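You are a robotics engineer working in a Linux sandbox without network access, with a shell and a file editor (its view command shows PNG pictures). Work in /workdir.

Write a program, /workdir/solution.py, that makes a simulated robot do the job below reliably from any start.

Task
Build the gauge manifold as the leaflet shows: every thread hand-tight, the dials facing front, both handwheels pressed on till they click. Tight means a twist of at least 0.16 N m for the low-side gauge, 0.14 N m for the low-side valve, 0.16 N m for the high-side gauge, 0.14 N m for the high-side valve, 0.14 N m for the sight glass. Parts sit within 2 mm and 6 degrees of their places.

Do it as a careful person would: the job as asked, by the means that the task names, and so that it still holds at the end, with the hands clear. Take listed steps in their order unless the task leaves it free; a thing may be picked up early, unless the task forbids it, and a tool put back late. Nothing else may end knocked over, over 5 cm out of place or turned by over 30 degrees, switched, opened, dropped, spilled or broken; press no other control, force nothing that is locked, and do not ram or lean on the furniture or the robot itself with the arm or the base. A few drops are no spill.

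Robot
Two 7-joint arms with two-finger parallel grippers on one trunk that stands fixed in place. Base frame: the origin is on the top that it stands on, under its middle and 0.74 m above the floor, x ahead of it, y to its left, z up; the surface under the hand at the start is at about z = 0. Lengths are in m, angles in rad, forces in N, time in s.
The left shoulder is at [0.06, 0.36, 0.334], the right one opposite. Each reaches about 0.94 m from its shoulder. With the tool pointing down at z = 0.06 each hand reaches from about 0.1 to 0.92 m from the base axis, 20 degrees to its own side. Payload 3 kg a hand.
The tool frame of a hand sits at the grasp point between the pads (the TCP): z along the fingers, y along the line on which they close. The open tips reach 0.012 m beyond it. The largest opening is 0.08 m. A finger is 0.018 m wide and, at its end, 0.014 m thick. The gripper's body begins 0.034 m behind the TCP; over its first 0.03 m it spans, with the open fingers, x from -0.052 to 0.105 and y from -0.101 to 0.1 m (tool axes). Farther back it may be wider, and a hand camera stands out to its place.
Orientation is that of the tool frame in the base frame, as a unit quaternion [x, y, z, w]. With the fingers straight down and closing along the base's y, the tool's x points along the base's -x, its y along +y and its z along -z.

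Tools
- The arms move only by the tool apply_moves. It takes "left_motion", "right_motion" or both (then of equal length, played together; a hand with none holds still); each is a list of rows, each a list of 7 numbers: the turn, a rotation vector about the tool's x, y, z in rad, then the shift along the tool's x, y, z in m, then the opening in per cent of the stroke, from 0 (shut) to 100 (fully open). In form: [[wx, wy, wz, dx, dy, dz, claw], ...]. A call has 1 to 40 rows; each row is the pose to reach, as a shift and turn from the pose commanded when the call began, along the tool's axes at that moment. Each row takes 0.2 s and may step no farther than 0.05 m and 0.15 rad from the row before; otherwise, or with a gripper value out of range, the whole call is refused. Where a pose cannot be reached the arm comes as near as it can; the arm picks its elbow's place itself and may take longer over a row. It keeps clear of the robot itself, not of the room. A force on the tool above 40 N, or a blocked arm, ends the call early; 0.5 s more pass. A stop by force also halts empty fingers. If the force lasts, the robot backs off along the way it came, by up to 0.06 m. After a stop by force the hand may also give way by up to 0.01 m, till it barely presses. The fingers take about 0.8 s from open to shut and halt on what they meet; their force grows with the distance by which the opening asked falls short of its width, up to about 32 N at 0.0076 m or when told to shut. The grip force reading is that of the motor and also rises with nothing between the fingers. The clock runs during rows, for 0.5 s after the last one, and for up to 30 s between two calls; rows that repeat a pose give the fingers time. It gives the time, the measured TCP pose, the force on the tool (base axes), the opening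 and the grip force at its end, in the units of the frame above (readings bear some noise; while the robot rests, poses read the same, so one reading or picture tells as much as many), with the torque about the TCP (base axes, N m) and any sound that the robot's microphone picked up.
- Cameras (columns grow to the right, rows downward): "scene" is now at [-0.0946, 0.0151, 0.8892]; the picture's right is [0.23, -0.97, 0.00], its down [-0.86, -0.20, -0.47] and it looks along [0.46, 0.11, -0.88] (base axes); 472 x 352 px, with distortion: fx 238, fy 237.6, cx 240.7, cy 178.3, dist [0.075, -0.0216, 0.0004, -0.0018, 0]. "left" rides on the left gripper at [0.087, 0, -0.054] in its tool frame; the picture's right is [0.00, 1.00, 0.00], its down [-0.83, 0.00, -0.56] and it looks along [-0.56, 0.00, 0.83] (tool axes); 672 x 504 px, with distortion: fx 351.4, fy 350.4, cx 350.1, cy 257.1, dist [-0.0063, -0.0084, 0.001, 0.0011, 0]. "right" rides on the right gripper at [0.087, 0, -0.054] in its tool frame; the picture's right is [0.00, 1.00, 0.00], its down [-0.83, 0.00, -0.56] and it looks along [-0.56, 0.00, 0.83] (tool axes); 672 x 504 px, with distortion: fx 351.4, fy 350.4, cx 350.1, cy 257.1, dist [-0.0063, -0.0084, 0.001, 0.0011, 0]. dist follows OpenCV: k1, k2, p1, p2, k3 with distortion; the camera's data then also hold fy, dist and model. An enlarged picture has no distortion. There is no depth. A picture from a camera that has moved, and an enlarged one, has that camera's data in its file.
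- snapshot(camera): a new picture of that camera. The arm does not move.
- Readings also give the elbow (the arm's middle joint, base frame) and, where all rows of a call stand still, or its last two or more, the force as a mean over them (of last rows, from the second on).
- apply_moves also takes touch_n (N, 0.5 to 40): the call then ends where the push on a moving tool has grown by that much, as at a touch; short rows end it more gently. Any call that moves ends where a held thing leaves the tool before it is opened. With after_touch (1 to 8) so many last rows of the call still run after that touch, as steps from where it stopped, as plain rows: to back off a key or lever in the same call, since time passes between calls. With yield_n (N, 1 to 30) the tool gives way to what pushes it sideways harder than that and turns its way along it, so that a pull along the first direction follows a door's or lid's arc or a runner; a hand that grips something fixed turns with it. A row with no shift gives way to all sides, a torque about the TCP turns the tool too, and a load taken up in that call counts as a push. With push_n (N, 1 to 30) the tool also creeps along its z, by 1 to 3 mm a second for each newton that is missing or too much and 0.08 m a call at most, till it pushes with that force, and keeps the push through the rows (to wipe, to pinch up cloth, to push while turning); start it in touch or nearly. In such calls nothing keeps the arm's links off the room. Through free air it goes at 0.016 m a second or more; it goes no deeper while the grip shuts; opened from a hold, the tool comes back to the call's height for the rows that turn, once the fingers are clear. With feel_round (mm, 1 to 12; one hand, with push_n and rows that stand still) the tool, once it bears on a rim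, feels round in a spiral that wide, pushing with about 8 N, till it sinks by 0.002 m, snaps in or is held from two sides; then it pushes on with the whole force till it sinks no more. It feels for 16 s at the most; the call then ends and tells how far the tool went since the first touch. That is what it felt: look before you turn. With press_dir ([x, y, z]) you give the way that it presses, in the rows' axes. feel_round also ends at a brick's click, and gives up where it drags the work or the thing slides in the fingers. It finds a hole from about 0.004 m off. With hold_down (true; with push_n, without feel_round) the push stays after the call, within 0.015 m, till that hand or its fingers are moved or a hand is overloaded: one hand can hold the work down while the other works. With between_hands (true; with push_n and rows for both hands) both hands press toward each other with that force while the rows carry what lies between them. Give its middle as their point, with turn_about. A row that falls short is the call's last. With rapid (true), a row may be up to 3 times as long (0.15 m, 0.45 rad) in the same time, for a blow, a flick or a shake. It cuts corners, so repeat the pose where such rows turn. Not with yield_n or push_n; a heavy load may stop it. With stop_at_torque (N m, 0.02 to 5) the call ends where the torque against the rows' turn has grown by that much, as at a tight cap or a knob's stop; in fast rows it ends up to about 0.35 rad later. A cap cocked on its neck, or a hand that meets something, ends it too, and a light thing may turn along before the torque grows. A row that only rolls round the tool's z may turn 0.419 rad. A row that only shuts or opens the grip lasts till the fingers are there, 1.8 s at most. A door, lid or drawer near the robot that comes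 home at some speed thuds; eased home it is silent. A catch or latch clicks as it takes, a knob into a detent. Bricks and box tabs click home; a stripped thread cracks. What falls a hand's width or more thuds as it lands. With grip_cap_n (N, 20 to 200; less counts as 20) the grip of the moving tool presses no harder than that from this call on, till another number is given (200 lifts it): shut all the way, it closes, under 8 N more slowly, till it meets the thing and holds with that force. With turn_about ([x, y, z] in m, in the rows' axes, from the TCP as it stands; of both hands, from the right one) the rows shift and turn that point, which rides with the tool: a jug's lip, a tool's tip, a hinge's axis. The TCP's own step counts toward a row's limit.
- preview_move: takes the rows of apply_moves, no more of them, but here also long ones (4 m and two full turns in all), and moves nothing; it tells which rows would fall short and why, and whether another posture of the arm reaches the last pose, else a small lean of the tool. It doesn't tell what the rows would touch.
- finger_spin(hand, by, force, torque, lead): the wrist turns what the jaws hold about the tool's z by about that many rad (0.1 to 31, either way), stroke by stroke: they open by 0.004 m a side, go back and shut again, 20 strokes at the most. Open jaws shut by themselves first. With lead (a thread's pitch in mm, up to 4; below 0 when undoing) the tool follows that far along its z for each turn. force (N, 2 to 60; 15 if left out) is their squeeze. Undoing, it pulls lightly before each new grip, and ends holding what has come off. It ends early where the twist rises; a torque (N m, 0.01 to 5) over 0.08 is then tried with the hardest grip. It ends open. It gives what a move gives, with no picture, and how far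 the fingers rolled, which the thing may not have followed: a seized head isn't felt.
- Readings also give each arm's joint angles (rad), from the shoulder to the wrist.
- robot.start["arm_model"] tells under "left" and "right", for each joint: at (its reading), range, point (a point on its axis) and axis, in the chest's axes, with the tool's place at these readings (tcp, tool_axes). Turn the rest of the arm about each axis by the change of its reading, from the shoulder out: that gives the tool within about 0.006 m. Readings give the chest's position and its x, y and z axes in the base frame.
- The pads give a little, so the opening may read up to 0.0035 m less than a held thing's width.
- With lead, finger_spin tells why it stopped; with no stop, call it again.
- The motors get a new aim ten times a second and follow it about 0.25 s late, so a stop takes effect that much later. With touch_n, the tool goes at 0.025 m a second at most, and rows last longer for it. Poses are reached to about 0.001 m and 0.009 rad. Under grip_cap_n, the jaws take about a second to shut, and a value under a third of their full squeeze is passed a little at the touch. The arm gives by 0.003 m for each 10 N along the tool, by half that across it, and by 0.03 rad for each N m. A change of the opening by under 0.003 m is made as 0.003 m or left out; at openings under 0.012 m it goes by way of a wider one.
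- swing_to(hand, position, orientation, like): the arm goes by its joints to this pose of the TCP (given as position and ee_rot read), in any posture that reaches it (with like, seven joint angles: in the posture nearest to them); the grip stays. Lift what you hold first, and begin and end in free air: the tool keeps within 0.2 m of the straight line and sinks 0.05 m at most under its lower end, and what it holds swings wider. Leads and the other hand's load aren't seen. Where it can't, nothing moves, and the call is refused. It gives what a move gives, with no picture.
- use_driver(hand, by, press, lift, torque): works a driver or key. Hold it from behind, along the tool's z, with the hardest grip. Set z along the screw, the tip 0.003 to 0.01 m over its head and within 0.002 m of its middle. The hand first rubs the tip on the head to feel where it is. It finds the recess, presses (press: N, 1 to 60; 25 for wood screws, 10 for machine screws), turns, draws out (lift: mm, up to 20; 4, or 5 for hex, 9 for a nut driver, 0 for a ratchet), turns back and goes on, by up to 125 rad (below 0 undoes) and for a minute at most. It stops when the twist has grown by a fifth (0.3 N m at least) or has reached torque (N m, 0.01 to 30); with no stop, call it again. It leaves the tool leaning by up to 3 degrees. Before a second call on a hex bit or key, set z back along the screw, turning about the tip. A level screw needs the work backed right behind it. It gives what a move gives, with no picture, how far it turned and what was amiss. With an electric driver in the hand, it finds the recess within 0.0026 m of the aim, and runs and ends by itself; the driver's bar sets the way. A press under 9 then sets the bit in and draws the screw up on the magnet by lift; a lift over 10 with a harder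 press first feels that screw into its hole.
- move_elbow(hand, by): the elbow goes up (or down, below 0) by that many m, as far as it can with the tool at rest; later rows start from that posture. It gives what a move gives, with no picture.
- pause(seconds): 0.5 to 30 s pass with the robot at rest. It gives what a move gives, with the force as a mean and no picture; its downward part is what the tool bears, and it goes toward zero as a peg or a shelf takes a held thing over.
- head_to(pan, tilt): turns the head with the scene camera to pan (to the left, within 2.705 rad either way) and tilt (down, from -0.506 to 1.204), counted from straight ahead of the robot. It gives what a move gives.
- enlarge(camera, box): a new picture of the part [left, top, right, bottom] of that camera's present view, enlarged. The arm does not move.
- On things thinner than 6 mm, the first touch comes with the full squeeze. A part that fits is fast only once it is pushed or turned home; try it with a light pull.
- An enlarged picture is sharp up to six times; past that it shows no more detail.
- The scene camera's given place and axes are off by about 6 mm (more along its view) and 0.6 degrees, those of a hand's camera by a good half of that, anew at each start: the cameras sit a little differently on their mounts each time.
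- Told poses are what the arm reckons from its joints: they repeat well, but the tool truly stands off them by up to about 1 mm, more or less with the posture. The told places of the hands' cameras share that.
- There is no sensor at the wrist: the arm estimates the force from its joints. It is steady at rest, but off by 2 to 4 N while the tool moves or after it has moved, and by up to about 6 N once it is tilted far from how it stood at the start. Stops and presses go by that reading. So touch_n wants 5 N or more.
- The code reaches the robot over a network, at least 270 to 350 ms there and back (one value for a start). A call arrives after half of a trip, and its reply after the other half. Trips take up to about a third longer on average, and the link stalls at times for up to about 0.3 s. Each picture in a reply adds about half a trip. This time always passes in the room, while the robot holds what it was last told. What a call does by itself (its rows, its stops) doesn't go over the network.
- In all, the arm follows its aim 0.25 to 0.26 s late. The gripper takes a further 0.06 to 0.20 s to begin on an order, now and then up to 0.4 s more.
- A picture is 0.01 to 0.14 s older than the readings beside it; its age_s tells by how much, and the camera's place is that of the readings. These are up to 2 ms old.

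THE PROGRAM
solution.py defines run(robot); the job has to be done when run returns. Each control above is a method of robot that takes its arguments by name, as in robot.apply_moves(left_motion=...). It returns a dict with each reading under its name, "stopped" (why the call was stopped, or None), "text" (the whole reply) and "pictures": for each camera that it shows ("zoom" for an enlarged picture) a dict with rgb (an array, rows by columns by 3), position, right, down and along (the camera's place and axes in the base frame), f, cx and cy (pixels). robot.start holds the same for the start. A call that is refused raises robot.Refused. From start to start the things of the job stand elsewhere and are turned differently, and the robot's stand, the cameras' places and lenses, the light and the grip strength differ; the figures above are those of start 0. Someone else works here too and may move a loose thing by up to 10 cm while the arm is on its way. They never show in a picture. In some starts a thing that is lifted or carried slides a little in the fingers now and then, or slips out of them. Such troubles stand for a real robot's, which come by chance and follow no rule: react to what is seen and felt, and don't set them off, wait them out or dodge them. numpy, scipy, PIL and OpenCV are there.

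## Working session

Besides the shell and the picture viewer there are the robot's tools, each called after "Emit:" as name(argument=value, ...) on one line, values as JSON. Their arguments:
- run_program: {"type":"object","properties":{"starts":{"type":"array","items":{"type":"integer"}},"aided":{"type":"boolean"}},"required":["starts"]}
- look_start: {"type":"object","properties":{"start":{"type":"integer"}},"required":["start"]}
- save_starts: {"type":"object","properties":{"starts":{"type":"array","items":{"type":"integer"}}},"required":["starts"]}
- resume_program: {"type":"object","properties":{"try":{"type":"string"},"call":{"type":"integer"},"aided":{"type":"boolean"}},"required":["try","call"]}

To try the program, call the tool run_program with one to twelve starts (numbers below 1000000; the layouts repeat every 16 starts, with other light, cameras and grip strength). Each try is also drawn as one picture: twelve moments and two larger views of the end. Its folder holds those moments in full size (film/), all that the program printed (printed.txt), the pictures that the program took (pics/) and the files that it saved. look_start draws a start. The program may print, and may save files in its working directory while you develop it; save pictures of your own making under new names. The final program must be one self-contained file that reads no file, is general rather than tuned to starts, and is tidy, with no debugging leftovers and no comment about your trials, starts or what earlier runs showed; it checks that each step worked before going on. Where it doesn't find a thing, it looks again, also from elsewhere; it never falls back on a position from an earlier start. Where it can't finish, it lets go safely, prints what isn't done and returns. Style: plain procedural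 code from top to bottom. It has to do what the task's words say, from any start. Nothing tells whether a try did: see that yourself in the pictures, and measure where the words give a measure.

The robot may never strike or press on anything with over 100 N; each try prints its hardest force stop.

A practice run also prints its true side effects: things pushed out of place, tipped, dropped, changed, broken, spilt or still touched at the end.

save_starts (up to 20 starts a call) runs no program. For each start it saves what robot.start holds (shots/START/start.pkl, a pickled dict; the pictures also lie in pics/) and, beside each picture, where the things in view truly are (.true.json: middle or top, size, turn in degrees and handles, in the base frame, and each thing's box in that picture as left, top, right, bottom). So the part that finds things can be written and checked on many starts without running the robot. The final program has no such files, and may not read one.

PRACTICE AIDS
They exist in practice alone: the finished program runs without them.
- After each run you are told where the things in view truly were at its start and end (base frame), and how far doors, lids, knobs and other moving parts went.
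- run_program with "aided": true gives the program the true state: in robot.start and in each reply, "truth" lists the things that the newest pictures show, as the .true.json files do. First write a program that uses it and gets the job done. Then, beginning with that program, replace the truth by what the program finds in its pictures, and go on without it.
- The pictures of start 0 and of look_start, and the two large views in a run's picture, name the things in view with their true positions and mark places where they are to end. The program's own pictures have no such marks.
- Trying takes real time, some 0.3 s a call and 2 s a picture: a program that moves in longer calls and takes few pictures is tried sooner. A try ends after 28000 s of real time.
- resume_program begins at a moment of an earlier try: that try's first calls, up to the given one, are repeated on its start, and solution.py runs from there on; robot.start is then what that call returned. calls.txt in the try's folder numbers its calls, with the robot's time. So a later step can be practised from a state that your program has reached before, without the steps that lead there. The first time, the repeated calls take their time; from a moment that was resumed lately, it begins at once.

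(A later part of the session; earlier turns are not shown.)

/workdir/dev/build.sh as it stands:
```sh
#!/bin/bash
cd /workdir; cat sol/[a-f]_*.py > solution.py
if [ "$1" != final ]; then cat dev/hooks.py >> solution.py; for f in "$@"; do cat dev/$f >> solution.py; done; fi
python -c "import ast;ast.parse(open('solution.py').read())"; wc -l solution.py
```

```bash
cd /workdir && dev/build.sh final && sed -n 1,490p solution.py
```

```text
1709 solution.py
"""Builds the gauge manifold in the leaflet's order: sight glass, valves, handwheels, gauges.

Poses are 4 x 4 matrices in the base frame. A part's own z runs from its foot up its axis, and a
gauge's dial faces along its own -x. The bench's frame lies on the table under the manifold's middle.
"""
import itertools

import cv2
import numpy as np
from scipy.ndimage import gaussian_filter, map_coordinates
from scipy.optimize import least_squares
from scipy.sparse.csgraph import dijkstra
from scipy.spatial.transform import Rotation

X, Y, Z = np.eye(3)
PI = np.pi
HANDS = ("left", "right")
inv = np.linalg.inv
norm = np.linalg.norm

# What the program knows: the robot's latest reply, the cameras, the arms, the bench and the parts.
S = {}


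class Setback(Exception):
    """A step did not work out; the part is looked at again and the step is planned anew."""


class Refusal(Setback):
    """The robot turned a call down and has not moved."""


# ---------------------------------------------------------------- poses and solids

def frame(position=(0, 0, 0), turn=(0, 0, 0)):
    """Pose(s) from position(s) and rotation vector(s)."""
    position, turn = np.broadcast_arrays(np.array(position, float), np.array(turn, float))
    pose = np.zeros(position.shape[:-1] + (4, 4))
    pose[..., :3, :3] = Rotation.from_rotvec(turn.reshape(-1, 3).copy()).as_matrix().reshape(position.shape + (3,))
    pose[..., :3, 3] = position
    pose[..., 3, 3] = 1
    return pose


def about(axis, degrees):
    return frame(turn=np.multiply.outer(np.radians(degrees), axis))


def along(axis, length):
    return frame(np.multiply.outer(length, axis))


def apply(pose, points):
    return points @ np.swapaxes(pose[..., :3, :3], -1, -2) + pose[..., None, :3, 3]


def around(point, radius):
    return point + radius * np.vstack([np.eye(3), -np.eye(3)])


def turn_of(pose):
    return Rotation.from_matrix(pose[..., :3, :3]).as_rotvec()


def tilt_of(pose):
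    """Degrees between a pose's z and the vertical."""
    return np.degrees(np.arccos(np.clip(pose[..., 2, 2], -1, 1)))


def yaw_of(pose):
    return np.degrees(np.arctan2(pose[1, 0] - pose[0, 1], pose[0, 0] + pose[1, 1]))


def box(x0, x1, y0, y1, z0, z1, paint="", at=np.eye(4)):
    """A solid is (pose, half sizes, corners, whether it is round, paint)."""
    low, high = np.array([x0, y0, z0]), np.array([x1, y1, z1])
    half = (high - low) / 2
    return at @ frame(low + half), half, half * list(itertools.product((-1, 1), repeat=3)), False, paint


def drum(radius, z0, z1, paint="", at=np.eye(4), sides=24):
    half = np.array([radius, radius, (z1 - z0) / 2])
    angles = np.arange(sides) * 2 * PI / sides
    corners = half * [(np.sin(a), np.cos(a), end) for a in angles for end in (-1, 1)]
    return at @ along(Z, (z0 + z1) / 2), half, corners, True, paint


def placed(pose, solids):
    return [(pose @ solid[0],) + solid[1:] for solid in solids]


def corners_of(solids):
    return np.vstack([apply(solid[0], solid[2]) for solid in solids])


def gap(points, solids):
    """Distance from each point to the nearest solid, up to 0.15 m; below 0 inside one."""
    flat = np.ascontiguousarray(points.reshape(-1, 3).T, np.float32)
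    nearest = np.full(flat.shape[1], 0.15, np.float32)
    low, high = flat.min(1, initial=9), flat.max(1, initial=-9)
    for pose, half, _, is_round, _ in solids:
        extent = np.abs(pose[:3, :3]) @ half + 0.15
        if (pose[:3, 3] - extent > high).any() or (pose[:3, 3] + extent < low).any():
            continue
        local = np.abs(np.float32(pose[:3, :3].T) @ (flat - np.float32(pose[:3, 3:])))
        if is_round:
            local = np.stack([np.sqrt(local[0] ** 2 + local[1] ** 2), local[2]])
        out = local - np.float32(half[-len(local):, None])
        distance = np.sqrt((np.maximum(out, 0) ** 2).sum(0)) + np.minimum(out.max(0), 0)
        np.minimum(nearest, distance, out=nearest)
    return nearest.reshape(points.shape[:-1])


# ---------------------------------------------------------------- the parts, the bench and the robot

DIAL = along(Z, 0.0605) @ about(Y, -90)
# bands: where the pads may bear (from, to, width, cost); rests: how it can lie on the table, the handiest way first;
# sink: how far it drops into its hole; seat: height of its foot when it is home; turns: of its thread;
# head: how it is turned (height of the tool, opening, width, the sweeps of a stroke in degrees, angle between its flats).
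KINDS = {
    "glass": dict(
        shape=[drum(0.008, 0, 0.009, "brass"), drum(0.0138, 0.009, 0.022, "brass"),
               drum(0.0083, 0.0212, 0.0214), drum(0.003, 0.0214, 0.0216, "brass")],
        size=0.036, bands=[(0.009, 0.022, 0.028, 0)], sink=0.005, seat=0.037, turns=3.5,
        head=(0.0605, 0.042, 0.028, (180, 120, 60), PI / 3),
        rests=[about(Y, 0), about(Y, 56), about(Y, 103), about(Y, 180)]),
    "valve": dict(
        shape=[drum(0.006, 0, 0.0095, "brass"), drum(0.006, 0.0095, 0.011, "colour"), drum(0.0127, 0.011, 0.024, "colour", sides=6),
               drum(0.0075, 0.024, 0.030, "colour"), drum(0.004, 0.030, 0.042, "brass")],
        size=0.052, bands=[(0.011, 0.024, 0.024, 0), (0.024, 0.030, 0.015, 1.5), (0, 0.0095, 0.012, 2)],
        sink=0.008, seat=0.035, turns=3.0, head=(0.062, 0.038, 0.024, (180, 120, 60), PI / 3),
        rests=[about(Y, 90), about(Y, 0)]),
    "wheel": dict(
        shape=[drum(0.0184, 0, 0.016, "colour"), drum(0.0095, 0.016, 0.0162)],
        size=0.044, bands=[(0, 0.016, 0.037, 0)], sink=0.010, seat=0.066,
        rests=[about(Y, 0), about(Y, 103), about(Y, 180)]),
    "gauge": dict(
        shape=[drum(0.005, 0, 0.010, "brass"), box(-0.007, 0.007, -0.007, 0.007, 0.010, 0.029, "brass"),
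               drum(0.0315, -0.013, 0.013, "colour", DIAL), drum(0.027, 0.013, 0.0132, "", DIAL)],
        size=0.125, bands=[(0.010, 0.029, 0.014, 2)], sink=0.007, seat=0.036, turns=3.0, head=(0.117, 0.08, 0.026, (195,), PI),
        rests=[about(Y, 90), about(Y, -90), about(Y, 0), about(X, 64), about(X, -64)]),
}

TOP = 0.046
STEM_TOP = 0.077
RACK_TOP = 0.016
# In the leaflet's order: kind, colour and the mouth of the part's place in the bench's frame.
PARTS = {
    "sight glass": ("glass", "brass", (0, 0, TOP)),
    "low-side valve": ("valve", "blue", (0, 0.118, TOP)),
    "high-side valve": ("valve", "red", (0, -0.118, TOP)),
    "low-side handwheel": ("wheel", "blue", (0, 0.118, STEM_TOP)),
    "high-side handwheel": ("wheel", "red", (0, -0.118, STEM_TOP)),
    "low-side gauge": ("gauge", "blue", (0, 0.052, TOP)),
    "high-side gauge": ("gauge", "red", (0, -0.052, TOP)),
}
BY_SIZE = sorted(PARTS, key=lambda name: ("gauge", "wheel", "valve", "glass").index(PARTS[name][0]))
# Where the racks have holes for each kind of part.
RACK_HOLES = {"gauge": [(0.055, 0.195), (0.055, -0.195)], "valve": [(-0.02, 0.195), (-0.02, -0.195)], "glass": [(-0.08, -0.195)], "wheel": []}

# The flat tops that the cameras are aligned on: rectangles (x0, x1, y0, y1, z) and holes (x, y, z, radius).
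TOPS = [(-0.018, 0.018, -0.138, 0.138, TOP), (-0.1, 0.1, 0.177, 0.213, RACK_TOP), (-0.1, 0.1, -0.213, -0.177, RACK_TOP)]
HOLES = ([(0, 0, TOP, 0.0082), (-0.08, -0.195, RACK_TOP, 0.0082)]
         + [(0, side * y, TOP, radius) for side in (-1, 1) for y, radius in ((0.052, 0.0051), (0.118, 0.0062))]
         + [(x, side * 0.195, RACK_TOP, radius) for side in (-1, 1) for x, radius in ((0.055, 0.0051), (-0.02, 0.0062))])

BOARD = box(0, 0.012, -0.212, 0.212, 0, 0.304, "any", about(Y, 29))
MANIFOLD = [box(-0.041, 0.041, -0.099, 0.099, 0, 0.007, "teal"), box(-0.018, 0.018, -0.138, 0.138, 0.006, TOP, "mirror")]
MANIFOLD += [drum(radius, 0.018, length, "brass", frame((0, y, 0.026), -Y * PI / 2))
             for y in (-0.045, 0, 0.045) for radius, length in ((0.0115, 0.031), (0.0095, 0.05))]
RACKS = [box(x0, x1, y0, y1, 0, z) for x0, x1, y0, y1, z in TOPS[1:]]
# The leak tester beside the racks: pump, nitrogen tap, panel, four hoses and their chart.
TESTER = [box(0.042, 0.265, -0.384, -0.292, 0, 0.009), box(0.047, 0.128, -0.378, -0.298, 0, 0.087),
          box(0.055, 0.124, -0.37, -0.322, 0.08, 0.102, "brass"), drum(0.044, 0.124, 0.265, "any", frame((0, -0.337, 0.051), Y * PI / 2)),
          box(0.035, 0.14, -0.48, -0.423, 0, 0.07, "brass"), box(0.04, 0.17, -0.76, -0.505, 0, 0.12, "any")]
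TESTER += [box(x - 0.013, x + 0.013, -0.9, y, 0, 0.017, "any")
           for x, y in ((-0.138, -0.276), (-0.093, -0.386), (-0.048, -0.321), (-0.003, -0.406))]
TESTER += placed(frame((0.187, -0.62, 0)), [BOARD])
ROOM = [box(-2, 2, -2, 2, -1, 0), box(0.385, 2, -2, 2, 0, 2), box(-2, 2, 0.615, 2, 0, 2)]

# The foot of the camera's post and the arms' pedestals; then the post, and the room that the robot keeps round the pedestals.
STANDS = [drum(0.048, 0, 0.07), box(-0.12, 0.045, -0.04, 0.04, 0.06, 0.11)]
for side in (-1, 1):
    STANDS += [drum(0.08, 0, 0.14, "", frame((0.06, side * 0.36, 0))), drum(0.065, 0, 0.08, "", frame((-0.01, side * 0.32, 0))),
               drum(0.065, 0.14, 0.24, "", frame((0.06, side * 0.36, 0))), drum(0.11, 0.24, 0.42, "", frame((0.06, side * 0.36, 0)))]
KEEP_OFF = [drum(0.028, 0.1, 1.0, "", about(Y, -8))] + [drum(0.104, 0, 0.18, "", frame((0.06, side * 0.36, 0))) for side in (-1, 1)]
PARKED = {hand: frame((0.3, side * 0.38, 0.68), Y * PI) for hand, side in zip(HANDS, (1, -1))}
PARKED_ARM = {hand: [box(-0.2, 0.12, -0.12, 0.12, 0.42, 1.1, "", along(Y, pose[1, 3])),
                     box(0.12, 0.38, -0.11, 0.11, 0.66, 1.1, "", along(Y, pose[1, 3]))] for hand, pose in PARKED.items()}

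# The hand as balls (x, y, z, radius) in the tool's frame; a finger's y counts from its pad.
FINGER = np.array([(x, y, z, 0.003) for x in (-0.006, 0, 0.006) for y in (0.003, 0.011) for z in (0.009, 0.002, -0.005)]
                  + [(0, 0.013, -0.014, 0.009), (0, 0.018, -0.026, 0.011)])
PALM = np.array([(x, y, -0.043, 0.012) for x in (-0.008, 0.008) for y in np.linspace(-0.092, 0.092, 13)]
                + [(0, y, -0.078, 0.032) for y in np.linspace(-0.076, 0.076, 7)]
                + [(-0.046, y, z, 0.009) for y in (-0.011, 0, 0.011) for z in (-0.052, -0.066, -0.079)]
                + [(0.089, 0, -0.066, 0.025), (0.06, 0, -0.081, 0.012), (0, 0, -0.14, 0.052), (0, 0, -0.185, 0.052)]
                + [(x, y, -0.128, 0.032) for x in (-0.016, 0.016) for y in (-0.07, 0.07)])


def kind_of(name):
    return KINDS[PARTS[name][0]]


def mouth_of(name):
    return S["bench"] @ frame(PARTS[name][2])


def home_of(name):
    """The part's pose when it is fastened."""
    return S["bench"] @ frame(PARTS[name][2][:2] + (kind_of(name)["seat"],))


def racks(name):
    """The mouths of the racks' holes that take this part."""
    return [S["bench"] @ frame((x, y, RACK_TOP)) for x, y in RACK_HOLES[PARTS[name][0]]]


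def things(*left_out):
    """The solids on the table: the bench's fixtures, the leaflet and the parts whose places are known."""
    solids = placed(S["bench"], MANIFOLD + RACKS + TESTER) + placed(S["leaflet"], [BOARD]) + STANDS
    for name, pose in S["at"].items():
        if name not in left_out:
            solids += [solid[:4] + (PARTS[name][1] if solid[4] == "colour" else solid[4],)
                       for solid in placed(pose, kind_of(name)["shape"])]
    return solids


def obstacles(*left_out):
    if "bench" not in S:
        return STANDS + KEEP_OFF + [box(0.3, 2, -2, 2, 0, 0.26)]
    return things(*left_out) + placed(S["bench"], ROOM) + KEEP_OFF


def hand_balls(opening):
    finger = FINGER + [0, opening / 2, 0, 0]
    return np.vstack([finger, finger * [1, -1, 1, 1], PALM])


def clearance(tools, balls, solids):
    return (gap(apply(tools, balls[:, :3]), solids) - balls[:, 3]).min(-1)


# ---------------------------------------------------------------- the arms

HOVER = along(Z, -0.06)
LIFT = along(Z, 0.07)
ABOVE = along(Z, 0.04)


def call(control, **arguments):
    """Uses one of the robot's controls and keeps its readings."""
    plain = {key: np.asarray(value).tolist() for key, value in arguments.items()}
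    try:
        reply = getattr(S["robot"], control)(**plain)
    except S["robot"].Refused as refusal:
        raise Refusal(f"{control} was refused: {refusal}") from None
    S["reply"] = {**S["reply"], **reply}
    S["clicked"] |= any("heard" in line and ("snap" in line or "click" in line) for line in reply["text"].splitlines())
    if S["held"] and "left the tool" in str(reply.get("stopped")):
        S["held"] = None
        raise Setback("it slipped out of the fingers")
    return reply


def tool(hand):
    return frame(S["reply"][hand + "_position"], Rotation.from_quat(S["reply"][hand + "_ee_rot"]).as_rotvec())


def joints(hand):
    return np.array(S["reply"][hand + "_joint angles"])


def width(hand):
    return S["reply"][hand + "_gripper_width"]


def read_arm(hand):
    model, chest = S["reply"]["arm_model"][hand], np.array(S["reply"]["chest position"])
    axes = np.array(model["axis"]) / norm(model["axis"], axis=1)[:, None]
    low, high = np.array(model["range"]).T
    tcp = frame(model["tcp"] + chest, Rotation.from_matrix(np.transpose(model["tool_axes"])).as_rotvec())
    return dict(at=np.array(model["at"]), low=low, high=high, points=model["point"] + chest, axes=axes, tcp=tcp,
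                cross=np.cross(np.eye(3), axes[:, None]))


def forward(hand, angles):
    """For rows of joint angles: the tool's poses, and each joint's axis and a point on it."""
    arm = S["arm"][hand]
    pose = np.tile(np.eye(4), (len(angles), 1, 1))
    axes, points = np.empty((2, len(angles), 7, 3))
    for j, turn in enumerate((angles - arm["at"]).T[:, :, None, None]):
        rotation, cross = pose[:, :3, :3], arm["cross"][j]
        axes[:, j] = rotation @ arm["axes"][j]
        points[:, j] = rotation @ arm["points"][j] + pose[:, :3, 3]
        pose[:, :3, :3] = rotation @ (np.eye(3) + np.sin(turn) * cross + (1 - np.cos(turn)) * (cross @ cross))
        pose[:, :3, 3] = points[:, j] - pose[:, :3, :3] @ arm["points"][j]
    return pose @ arm["tcp"], axes, points


def solve(hand, goals, angles, steps, ease=0.0):
    """Joint angles for tool poses, eased off the joints' ends, and the room left to them (below 0: not reached)."""
    arm, swivel = S["arm"][hand], angles * np.eye(7)[2]
    for step in range(steps):
        pose, axes, points = forward(hand, angles)
        twist = np.cross(pose[:, :3, :3], goals[:, :3, :3], axis=1).sum(2) / 2
        cosine = ((pose[:, :3, :3] * goals[:, :3, :3]).sum((1, 2)) - 1) / 2
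        sine = norm(twist, axis=1) + 1e-9
        error = np.hstack([goals[:, :3, 3] - pose[:, :3, 3], 0.3 * twist * (np.arctan2(sine, cosine) / sine)[:, None]])
        columns = np.concatenate([np.cross(axes, pose[:, None, :3, 3] - points), 0.3 * axes], 2)
        rows = columns.transpose(0, 2, 1)
        pull = np.exp(4 * (arm["low"] - angles)) - np.exp(4 * (angles - arm["high"])) + (swivel - angles) * [0, 0, 0.08, 0, 0.03, 0, 0]
        pull = pull[..., None] * ease * (step < steps - 5)
        change = (columns @ np.linalg.solve(rows @ columns + 1e-4 * np.eye(6), error[..., None] - rows @ pull) + pull)[..., 0]
        angles = np.clip(angles + change / np.maximum(1, 2 * np.abs(change).max(1))[:, None], arm["low"], arm["high"])
    room = np.minimum(angles - arm["low"], arm["high"] - angles).min(1)
    return angles, np.where(norm(error, axis=1) < 1e-3, room, -1)


def link_clearance(hand, angles, solids):
    """The least distance of elbow, forearm and wrist from the solids and from the other, parked arm."""
    poses, axes, points = forward(hand, angles)
    forearm = axes[:, 4] * np.sign((axes[:, 4] * (points[:, 3] - points[:, 4])).sum(1))[:, None]
    balls = [(points[:, 3] + side * axes[:, 3], 0.07) for side in (-0.055, 0.055)]
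    balls += [(points[:, 4] + back * forearm, 0.066) for back in (0, 0.16, 0.24, 0.32)]
    balls += [(points[:, 4] + back * forearm + 0.075 * axes[:, 5], 0.052) for back in (0, 0.07, 0.14)]
    balls += [(points[:, 6] - back * poses[:, :3, 2], 0.055) for back in (0.05, 0.11, 0.15)]
    centres, radii = zip(*balls)
    return (gap(np.stack(centres, 1), solids + PARKED_ARM[other(hand)]) - radii).min(1)


def other(hand):
    return HANDS[1 - HANDS.index(hand)]


def postures(hand, chains, solids):
    """For each chain of tool poses: the posture at its last pose, and a cost (infinite if it can't be followed)."""
    arm = S["arm"][hand]
    offset = chains[:, 0, :3, 3] - 0.21 * chains[:, 0, :3, 2] - arm["points"][0]
    heading = np.arctan2(offset[:, 1], offset[:, 0]) * arm["axes"][0, 2]
    seeds = np.array([[-0.8 * swivel, 0.3, swivel, 2.2, 0, 1, (arm["low"][6] + arm["high"][6]) / 2 + roll]
                      for swivel in (-1.1, 0, 1.1) for roll in (-1.9, 0, 1.9)])
    angles = (seeds + heading[:, None, None] * np.eye(7)[0]).reshape(-1, 7)
    room, space = np.ones((2, len(angles)))
    for k in range(chains.shape[1]):
        live = room > 0.1
        goals = np.repeat(chains[:, k], len(seeds), 0)[live]
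        angles[live], left = solve(hand, goals, angles[live], 9 if k else 30, 0.15 if k else 0.6)
        room[live] = np.minimum(room[live], left)
        space[live] = np.minimum(space[live], link_clearance(hand, angles[live], solids))
    cost = (4 * np.maximum(0.45 - room, 0) + 25 * np.maximum(0.06 - space, 0) + np.maximum(0.7 - angles[:, 3], 0)
            + 3 * np.maximum(0.55 - forward(hand, angles)[2][:, 3, 2], 0) + 0.1 * np.abs(angles[:, [2, 4]]).sum(1)
            + 0.06 * norm(angles - joints(hand), axis=1))
    cost = np.where((room > 0.1) & (space > 0.02), cost, np.inf).reshape(-1, len(seeds))
    return angles.reshape(-1, len(seeds), 7)[np.arange(len(chains)), cost.argmin(1)], cost.min(1)


def find_route(hand, goal, balls, solids, whim):
    """Postures from the present one to the goal between which the arm can swing without touching anything; or None."""
    arm, dice, ends = S["arm"][hand], S["dice"], np.array([joints(hand), goal])
    end_poses = forward(hand, ends)[0]

    def gaps(angles):
        poses = forward(hand, angles)[0]
        return poses, np.c_[link_clearance(hand, angles, solids), clearance(poses, balls, solids + PARKED_ARM[other(hand)])]

    def squeeze(angles):
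        """Up to 0 where the arm keeps a good distance from everything, 1 where it is as near as it ever may be."""
        poses, free = gaps(angles)
        away = norm(poses[:, None, :3, 3] - end_poses[:, :3, 3], axis=2)
        wanted = np.minimum(0.028, (end_gaps - 0.002 + 0.15 * away[..., None]).min(1))
        return ((wanted - free) / (0.6 * np.maximum(wanted, 0) + 0.001)).max(1)

    end_gaps = gaps(ends)[1]
    shifts = np.vstack([np.outer([0.08, 0.08, 0.16, 0.16, 0.28, 0.28], Z), dice.uniform((-0.08, -0.2, 0), (0.22, 0.2, 0.28), (60, 3))])
    near_ends = solve(hand, frame(shifts) @ np.tile(end_poses, (33, 1, 1)), np.tile(ends, (33, 1)), 20, 0.2)[0]
    midway = near_ends[::2] + dice.uniform(0.2, 0.8, (33, 1)) * (near_ends[1::2] - near_ends[::2])
    aloft = forward(hand, midway)[0]
    aloft[:, :3, 3] = np.clip(aloft[:, :3, 3], dice.uniform((0.25, -0.3, 0.25), (0.4, -0.1, 0.45), (33, 3)), (0.45, 0.4, 0.7))
    stops = np.vstack([near_ends, midway + dice.normal(0, 0.25, (33, 7)), solve(hand, aloft, midway, 20, 0.4)[0]])
    stops = np.clip(stops, arm["low"] + 0.1, arm["high"] - 0.1)
    stops = np.vstack([ends, stops[squeeze(stops) < 0]])
    lengths = norm(stops[:, None] - stops, axis=2) + 0.3 + whim * dice.random((len(stops),) * 2)
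    lengths += 5 * forward(hand, stops)[0][:, 2, 3] * bool(S["held"])
    checked = set()
    for _ in range(600):
        way, route = dijkstra(lengths, indices=1, return_predecessors=True)[1], [0]
        if way[0] < 0:
            break
        while route[-1] != 1:
            route.append(way[route[-1]])
        legs = set(zip(route[1:], route)) - checked
        if not legs:
            return stops[route]
        for a, b in legs:
            pinch = squeeze(np.linspace(stops[a], stops[b], int(np.abs(stops[a] - stops[b]).max() / 0.05) + 3)).max()
            lengths[a, b] += np.inf if pinch > 1 else 3 * max(pinch, 0)
        checked |= legs
    return None


def swing(hand, start, goal, halvings=2):
    """Swings from one posture to the next, in shorter swings where the tool's way would bulge or sag; tells whether it could."""
    poses = forward(hand, np.linspace(start, goal, 11))[0]
    way, middle = poses[:, :3, 3], (start + goal) / 2
    if np.abs(goal - start).max() < 0.01:
        return True
    if norm(way - np.linspace(way[0], way[-1], 11), axis=1).max() > 0.1 or way[:, 2].min() < way[[0, -1], 2].min() - 0.03:
        return swing(hand, start, middle, halvings) and swing(hand, middle, goal, halvings)
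    try:
        reply = call("swing_to", hand=hand, position=way[-1], orientation=Rotation.from_matrix(poses[-1, :3, :3]).as_quat(), like=goal)
    except Refusal:
        return halvings > 0 and swing(hand, start, middle, halvings - 1) and swing(hand, middle, goal, halvings - 1)
    if reply["stopped"] or norm(tool(hand)[:3, 3] - way[-1]) > 0.01:
        raise Setback(f"the {hand} arm's swing fell short: {reply['stopped']}")
    return True


def back_off(hand, balls):
    """Takes the hand out of a tight spot by the roomiest way: best an empty one along its fingers and a full one upward."""
    for _ in range(3):
        here = tool(hand)
        if clearance(here, balls, obstacles()) > 0.012:
            return
        slanted = about(Z, np.arange(0, 360, 45))[:, None] @ about(Y, [45, 90])
        ways = np.vstack([Z if S["held"] else -here[:3, 2], Z, slanted[..., :3, 2].reshape(-1, 3)])
        rooms = np.minimum(clearance(frame(np.linspace(0.1, 1, 10)[:, None, None] * 0.06 * ways) @ here, balls, obstacles()), 0.02)
        best = np.argmax(rooms.mean(0) + rooms.min(0) + 0.005 * (np.arange(len(ways)) == 0))
        move(hand, frame(0.06 * ways[best]) @ here, touch_n=12)
    if clearance(tool(hand), balls, obstacles()) < 0.003:
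        raise Setback(f"the {hand} hand is hemmed in")


def travel(hand, goal):
    """Takes the hand, with what it holds, through free air to a posture."""
    balls, held = hand_balls(width(hand)), S["held"]
    if held:
        points = apply(held["pose"], corners_of(kind_of(held["name"])["shape"])[::5])
        balls = np.vstack([balls, np.c_[points, np.full(len(points), 0.003)]])
    back_off(hand, balls)
    for whim in (0, 2, 5, 10):
        route = find_route(hand, goal, balls, obstacles(), whim)
        if route is not None:
            S["parked"].discard(hand)
            if all(swing(hand, start, end) for start, end in zip(route, route[1:])):
                return
    raise Setback(f"the {hand} arm found no way to its goal")


def park(hand):
    if hand not in S["parked"]:
        travel(hand, postures(hand, PARKED[hand][None, None], [])[0][0])
        S["parked"].add(hand)


def play(hand, steps, **options):
    """Plays rows of (turn, shift) with the opening as it was last asked."""
    rows = [list(step) + [100 * S["opening"][hand] / 0.08] for step in steps]
    return call("apply_moves", **{hand + "_motion": rows}, **options)


def set_opening(hand, opening):
    S["opening"][hand] = min(opening, 0.08)
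    play(hand, np.zeros((1, 6)))


def move(hand, goal, **options):
    """Moves the tool in a straight line; tells whether it got there."""
    change = inv(tool(hand)) @ goal
    step = np.r_[turn_of(change), change[:3, 3]]
    count = min(int(max(norm(step[:3]) / 0.1, norm(step[3:]) / 0.015)) + 1, 40)
    play(hand, np.linspace(0, step, count + 1)[1:], **options)
    miss = inv(goal) @ tool(hand)
    return norm(miss[:3, 3]) < 0.003 and norm(turn_of(miss)) < 0.05


def roll(hand, angle, pace=0.35, **options):
    """Rolls the tool round its own z; returns how far it went."""
    before, count = tool(hand), int(abs(angle) / pace) + 1
    play(hand, np.linspace(0, [0, 0, angle, 0, 0, 0], count + 1)[1:], **options)
    gone = np.radians(yaw_of(inv(before) @ tool(hand)))
    return (gone - angle / 2 + PI) % (2 * PI) - PI + angle / 2


# ---------------------------------------------------------------- pictures

def camera_in(picture):
    axes = np.transpose([picture["right"], picture["down"], picture["along"]])
    return frame(picture["position"], Rotation.from_matrix(axes).as_rotvec())
```

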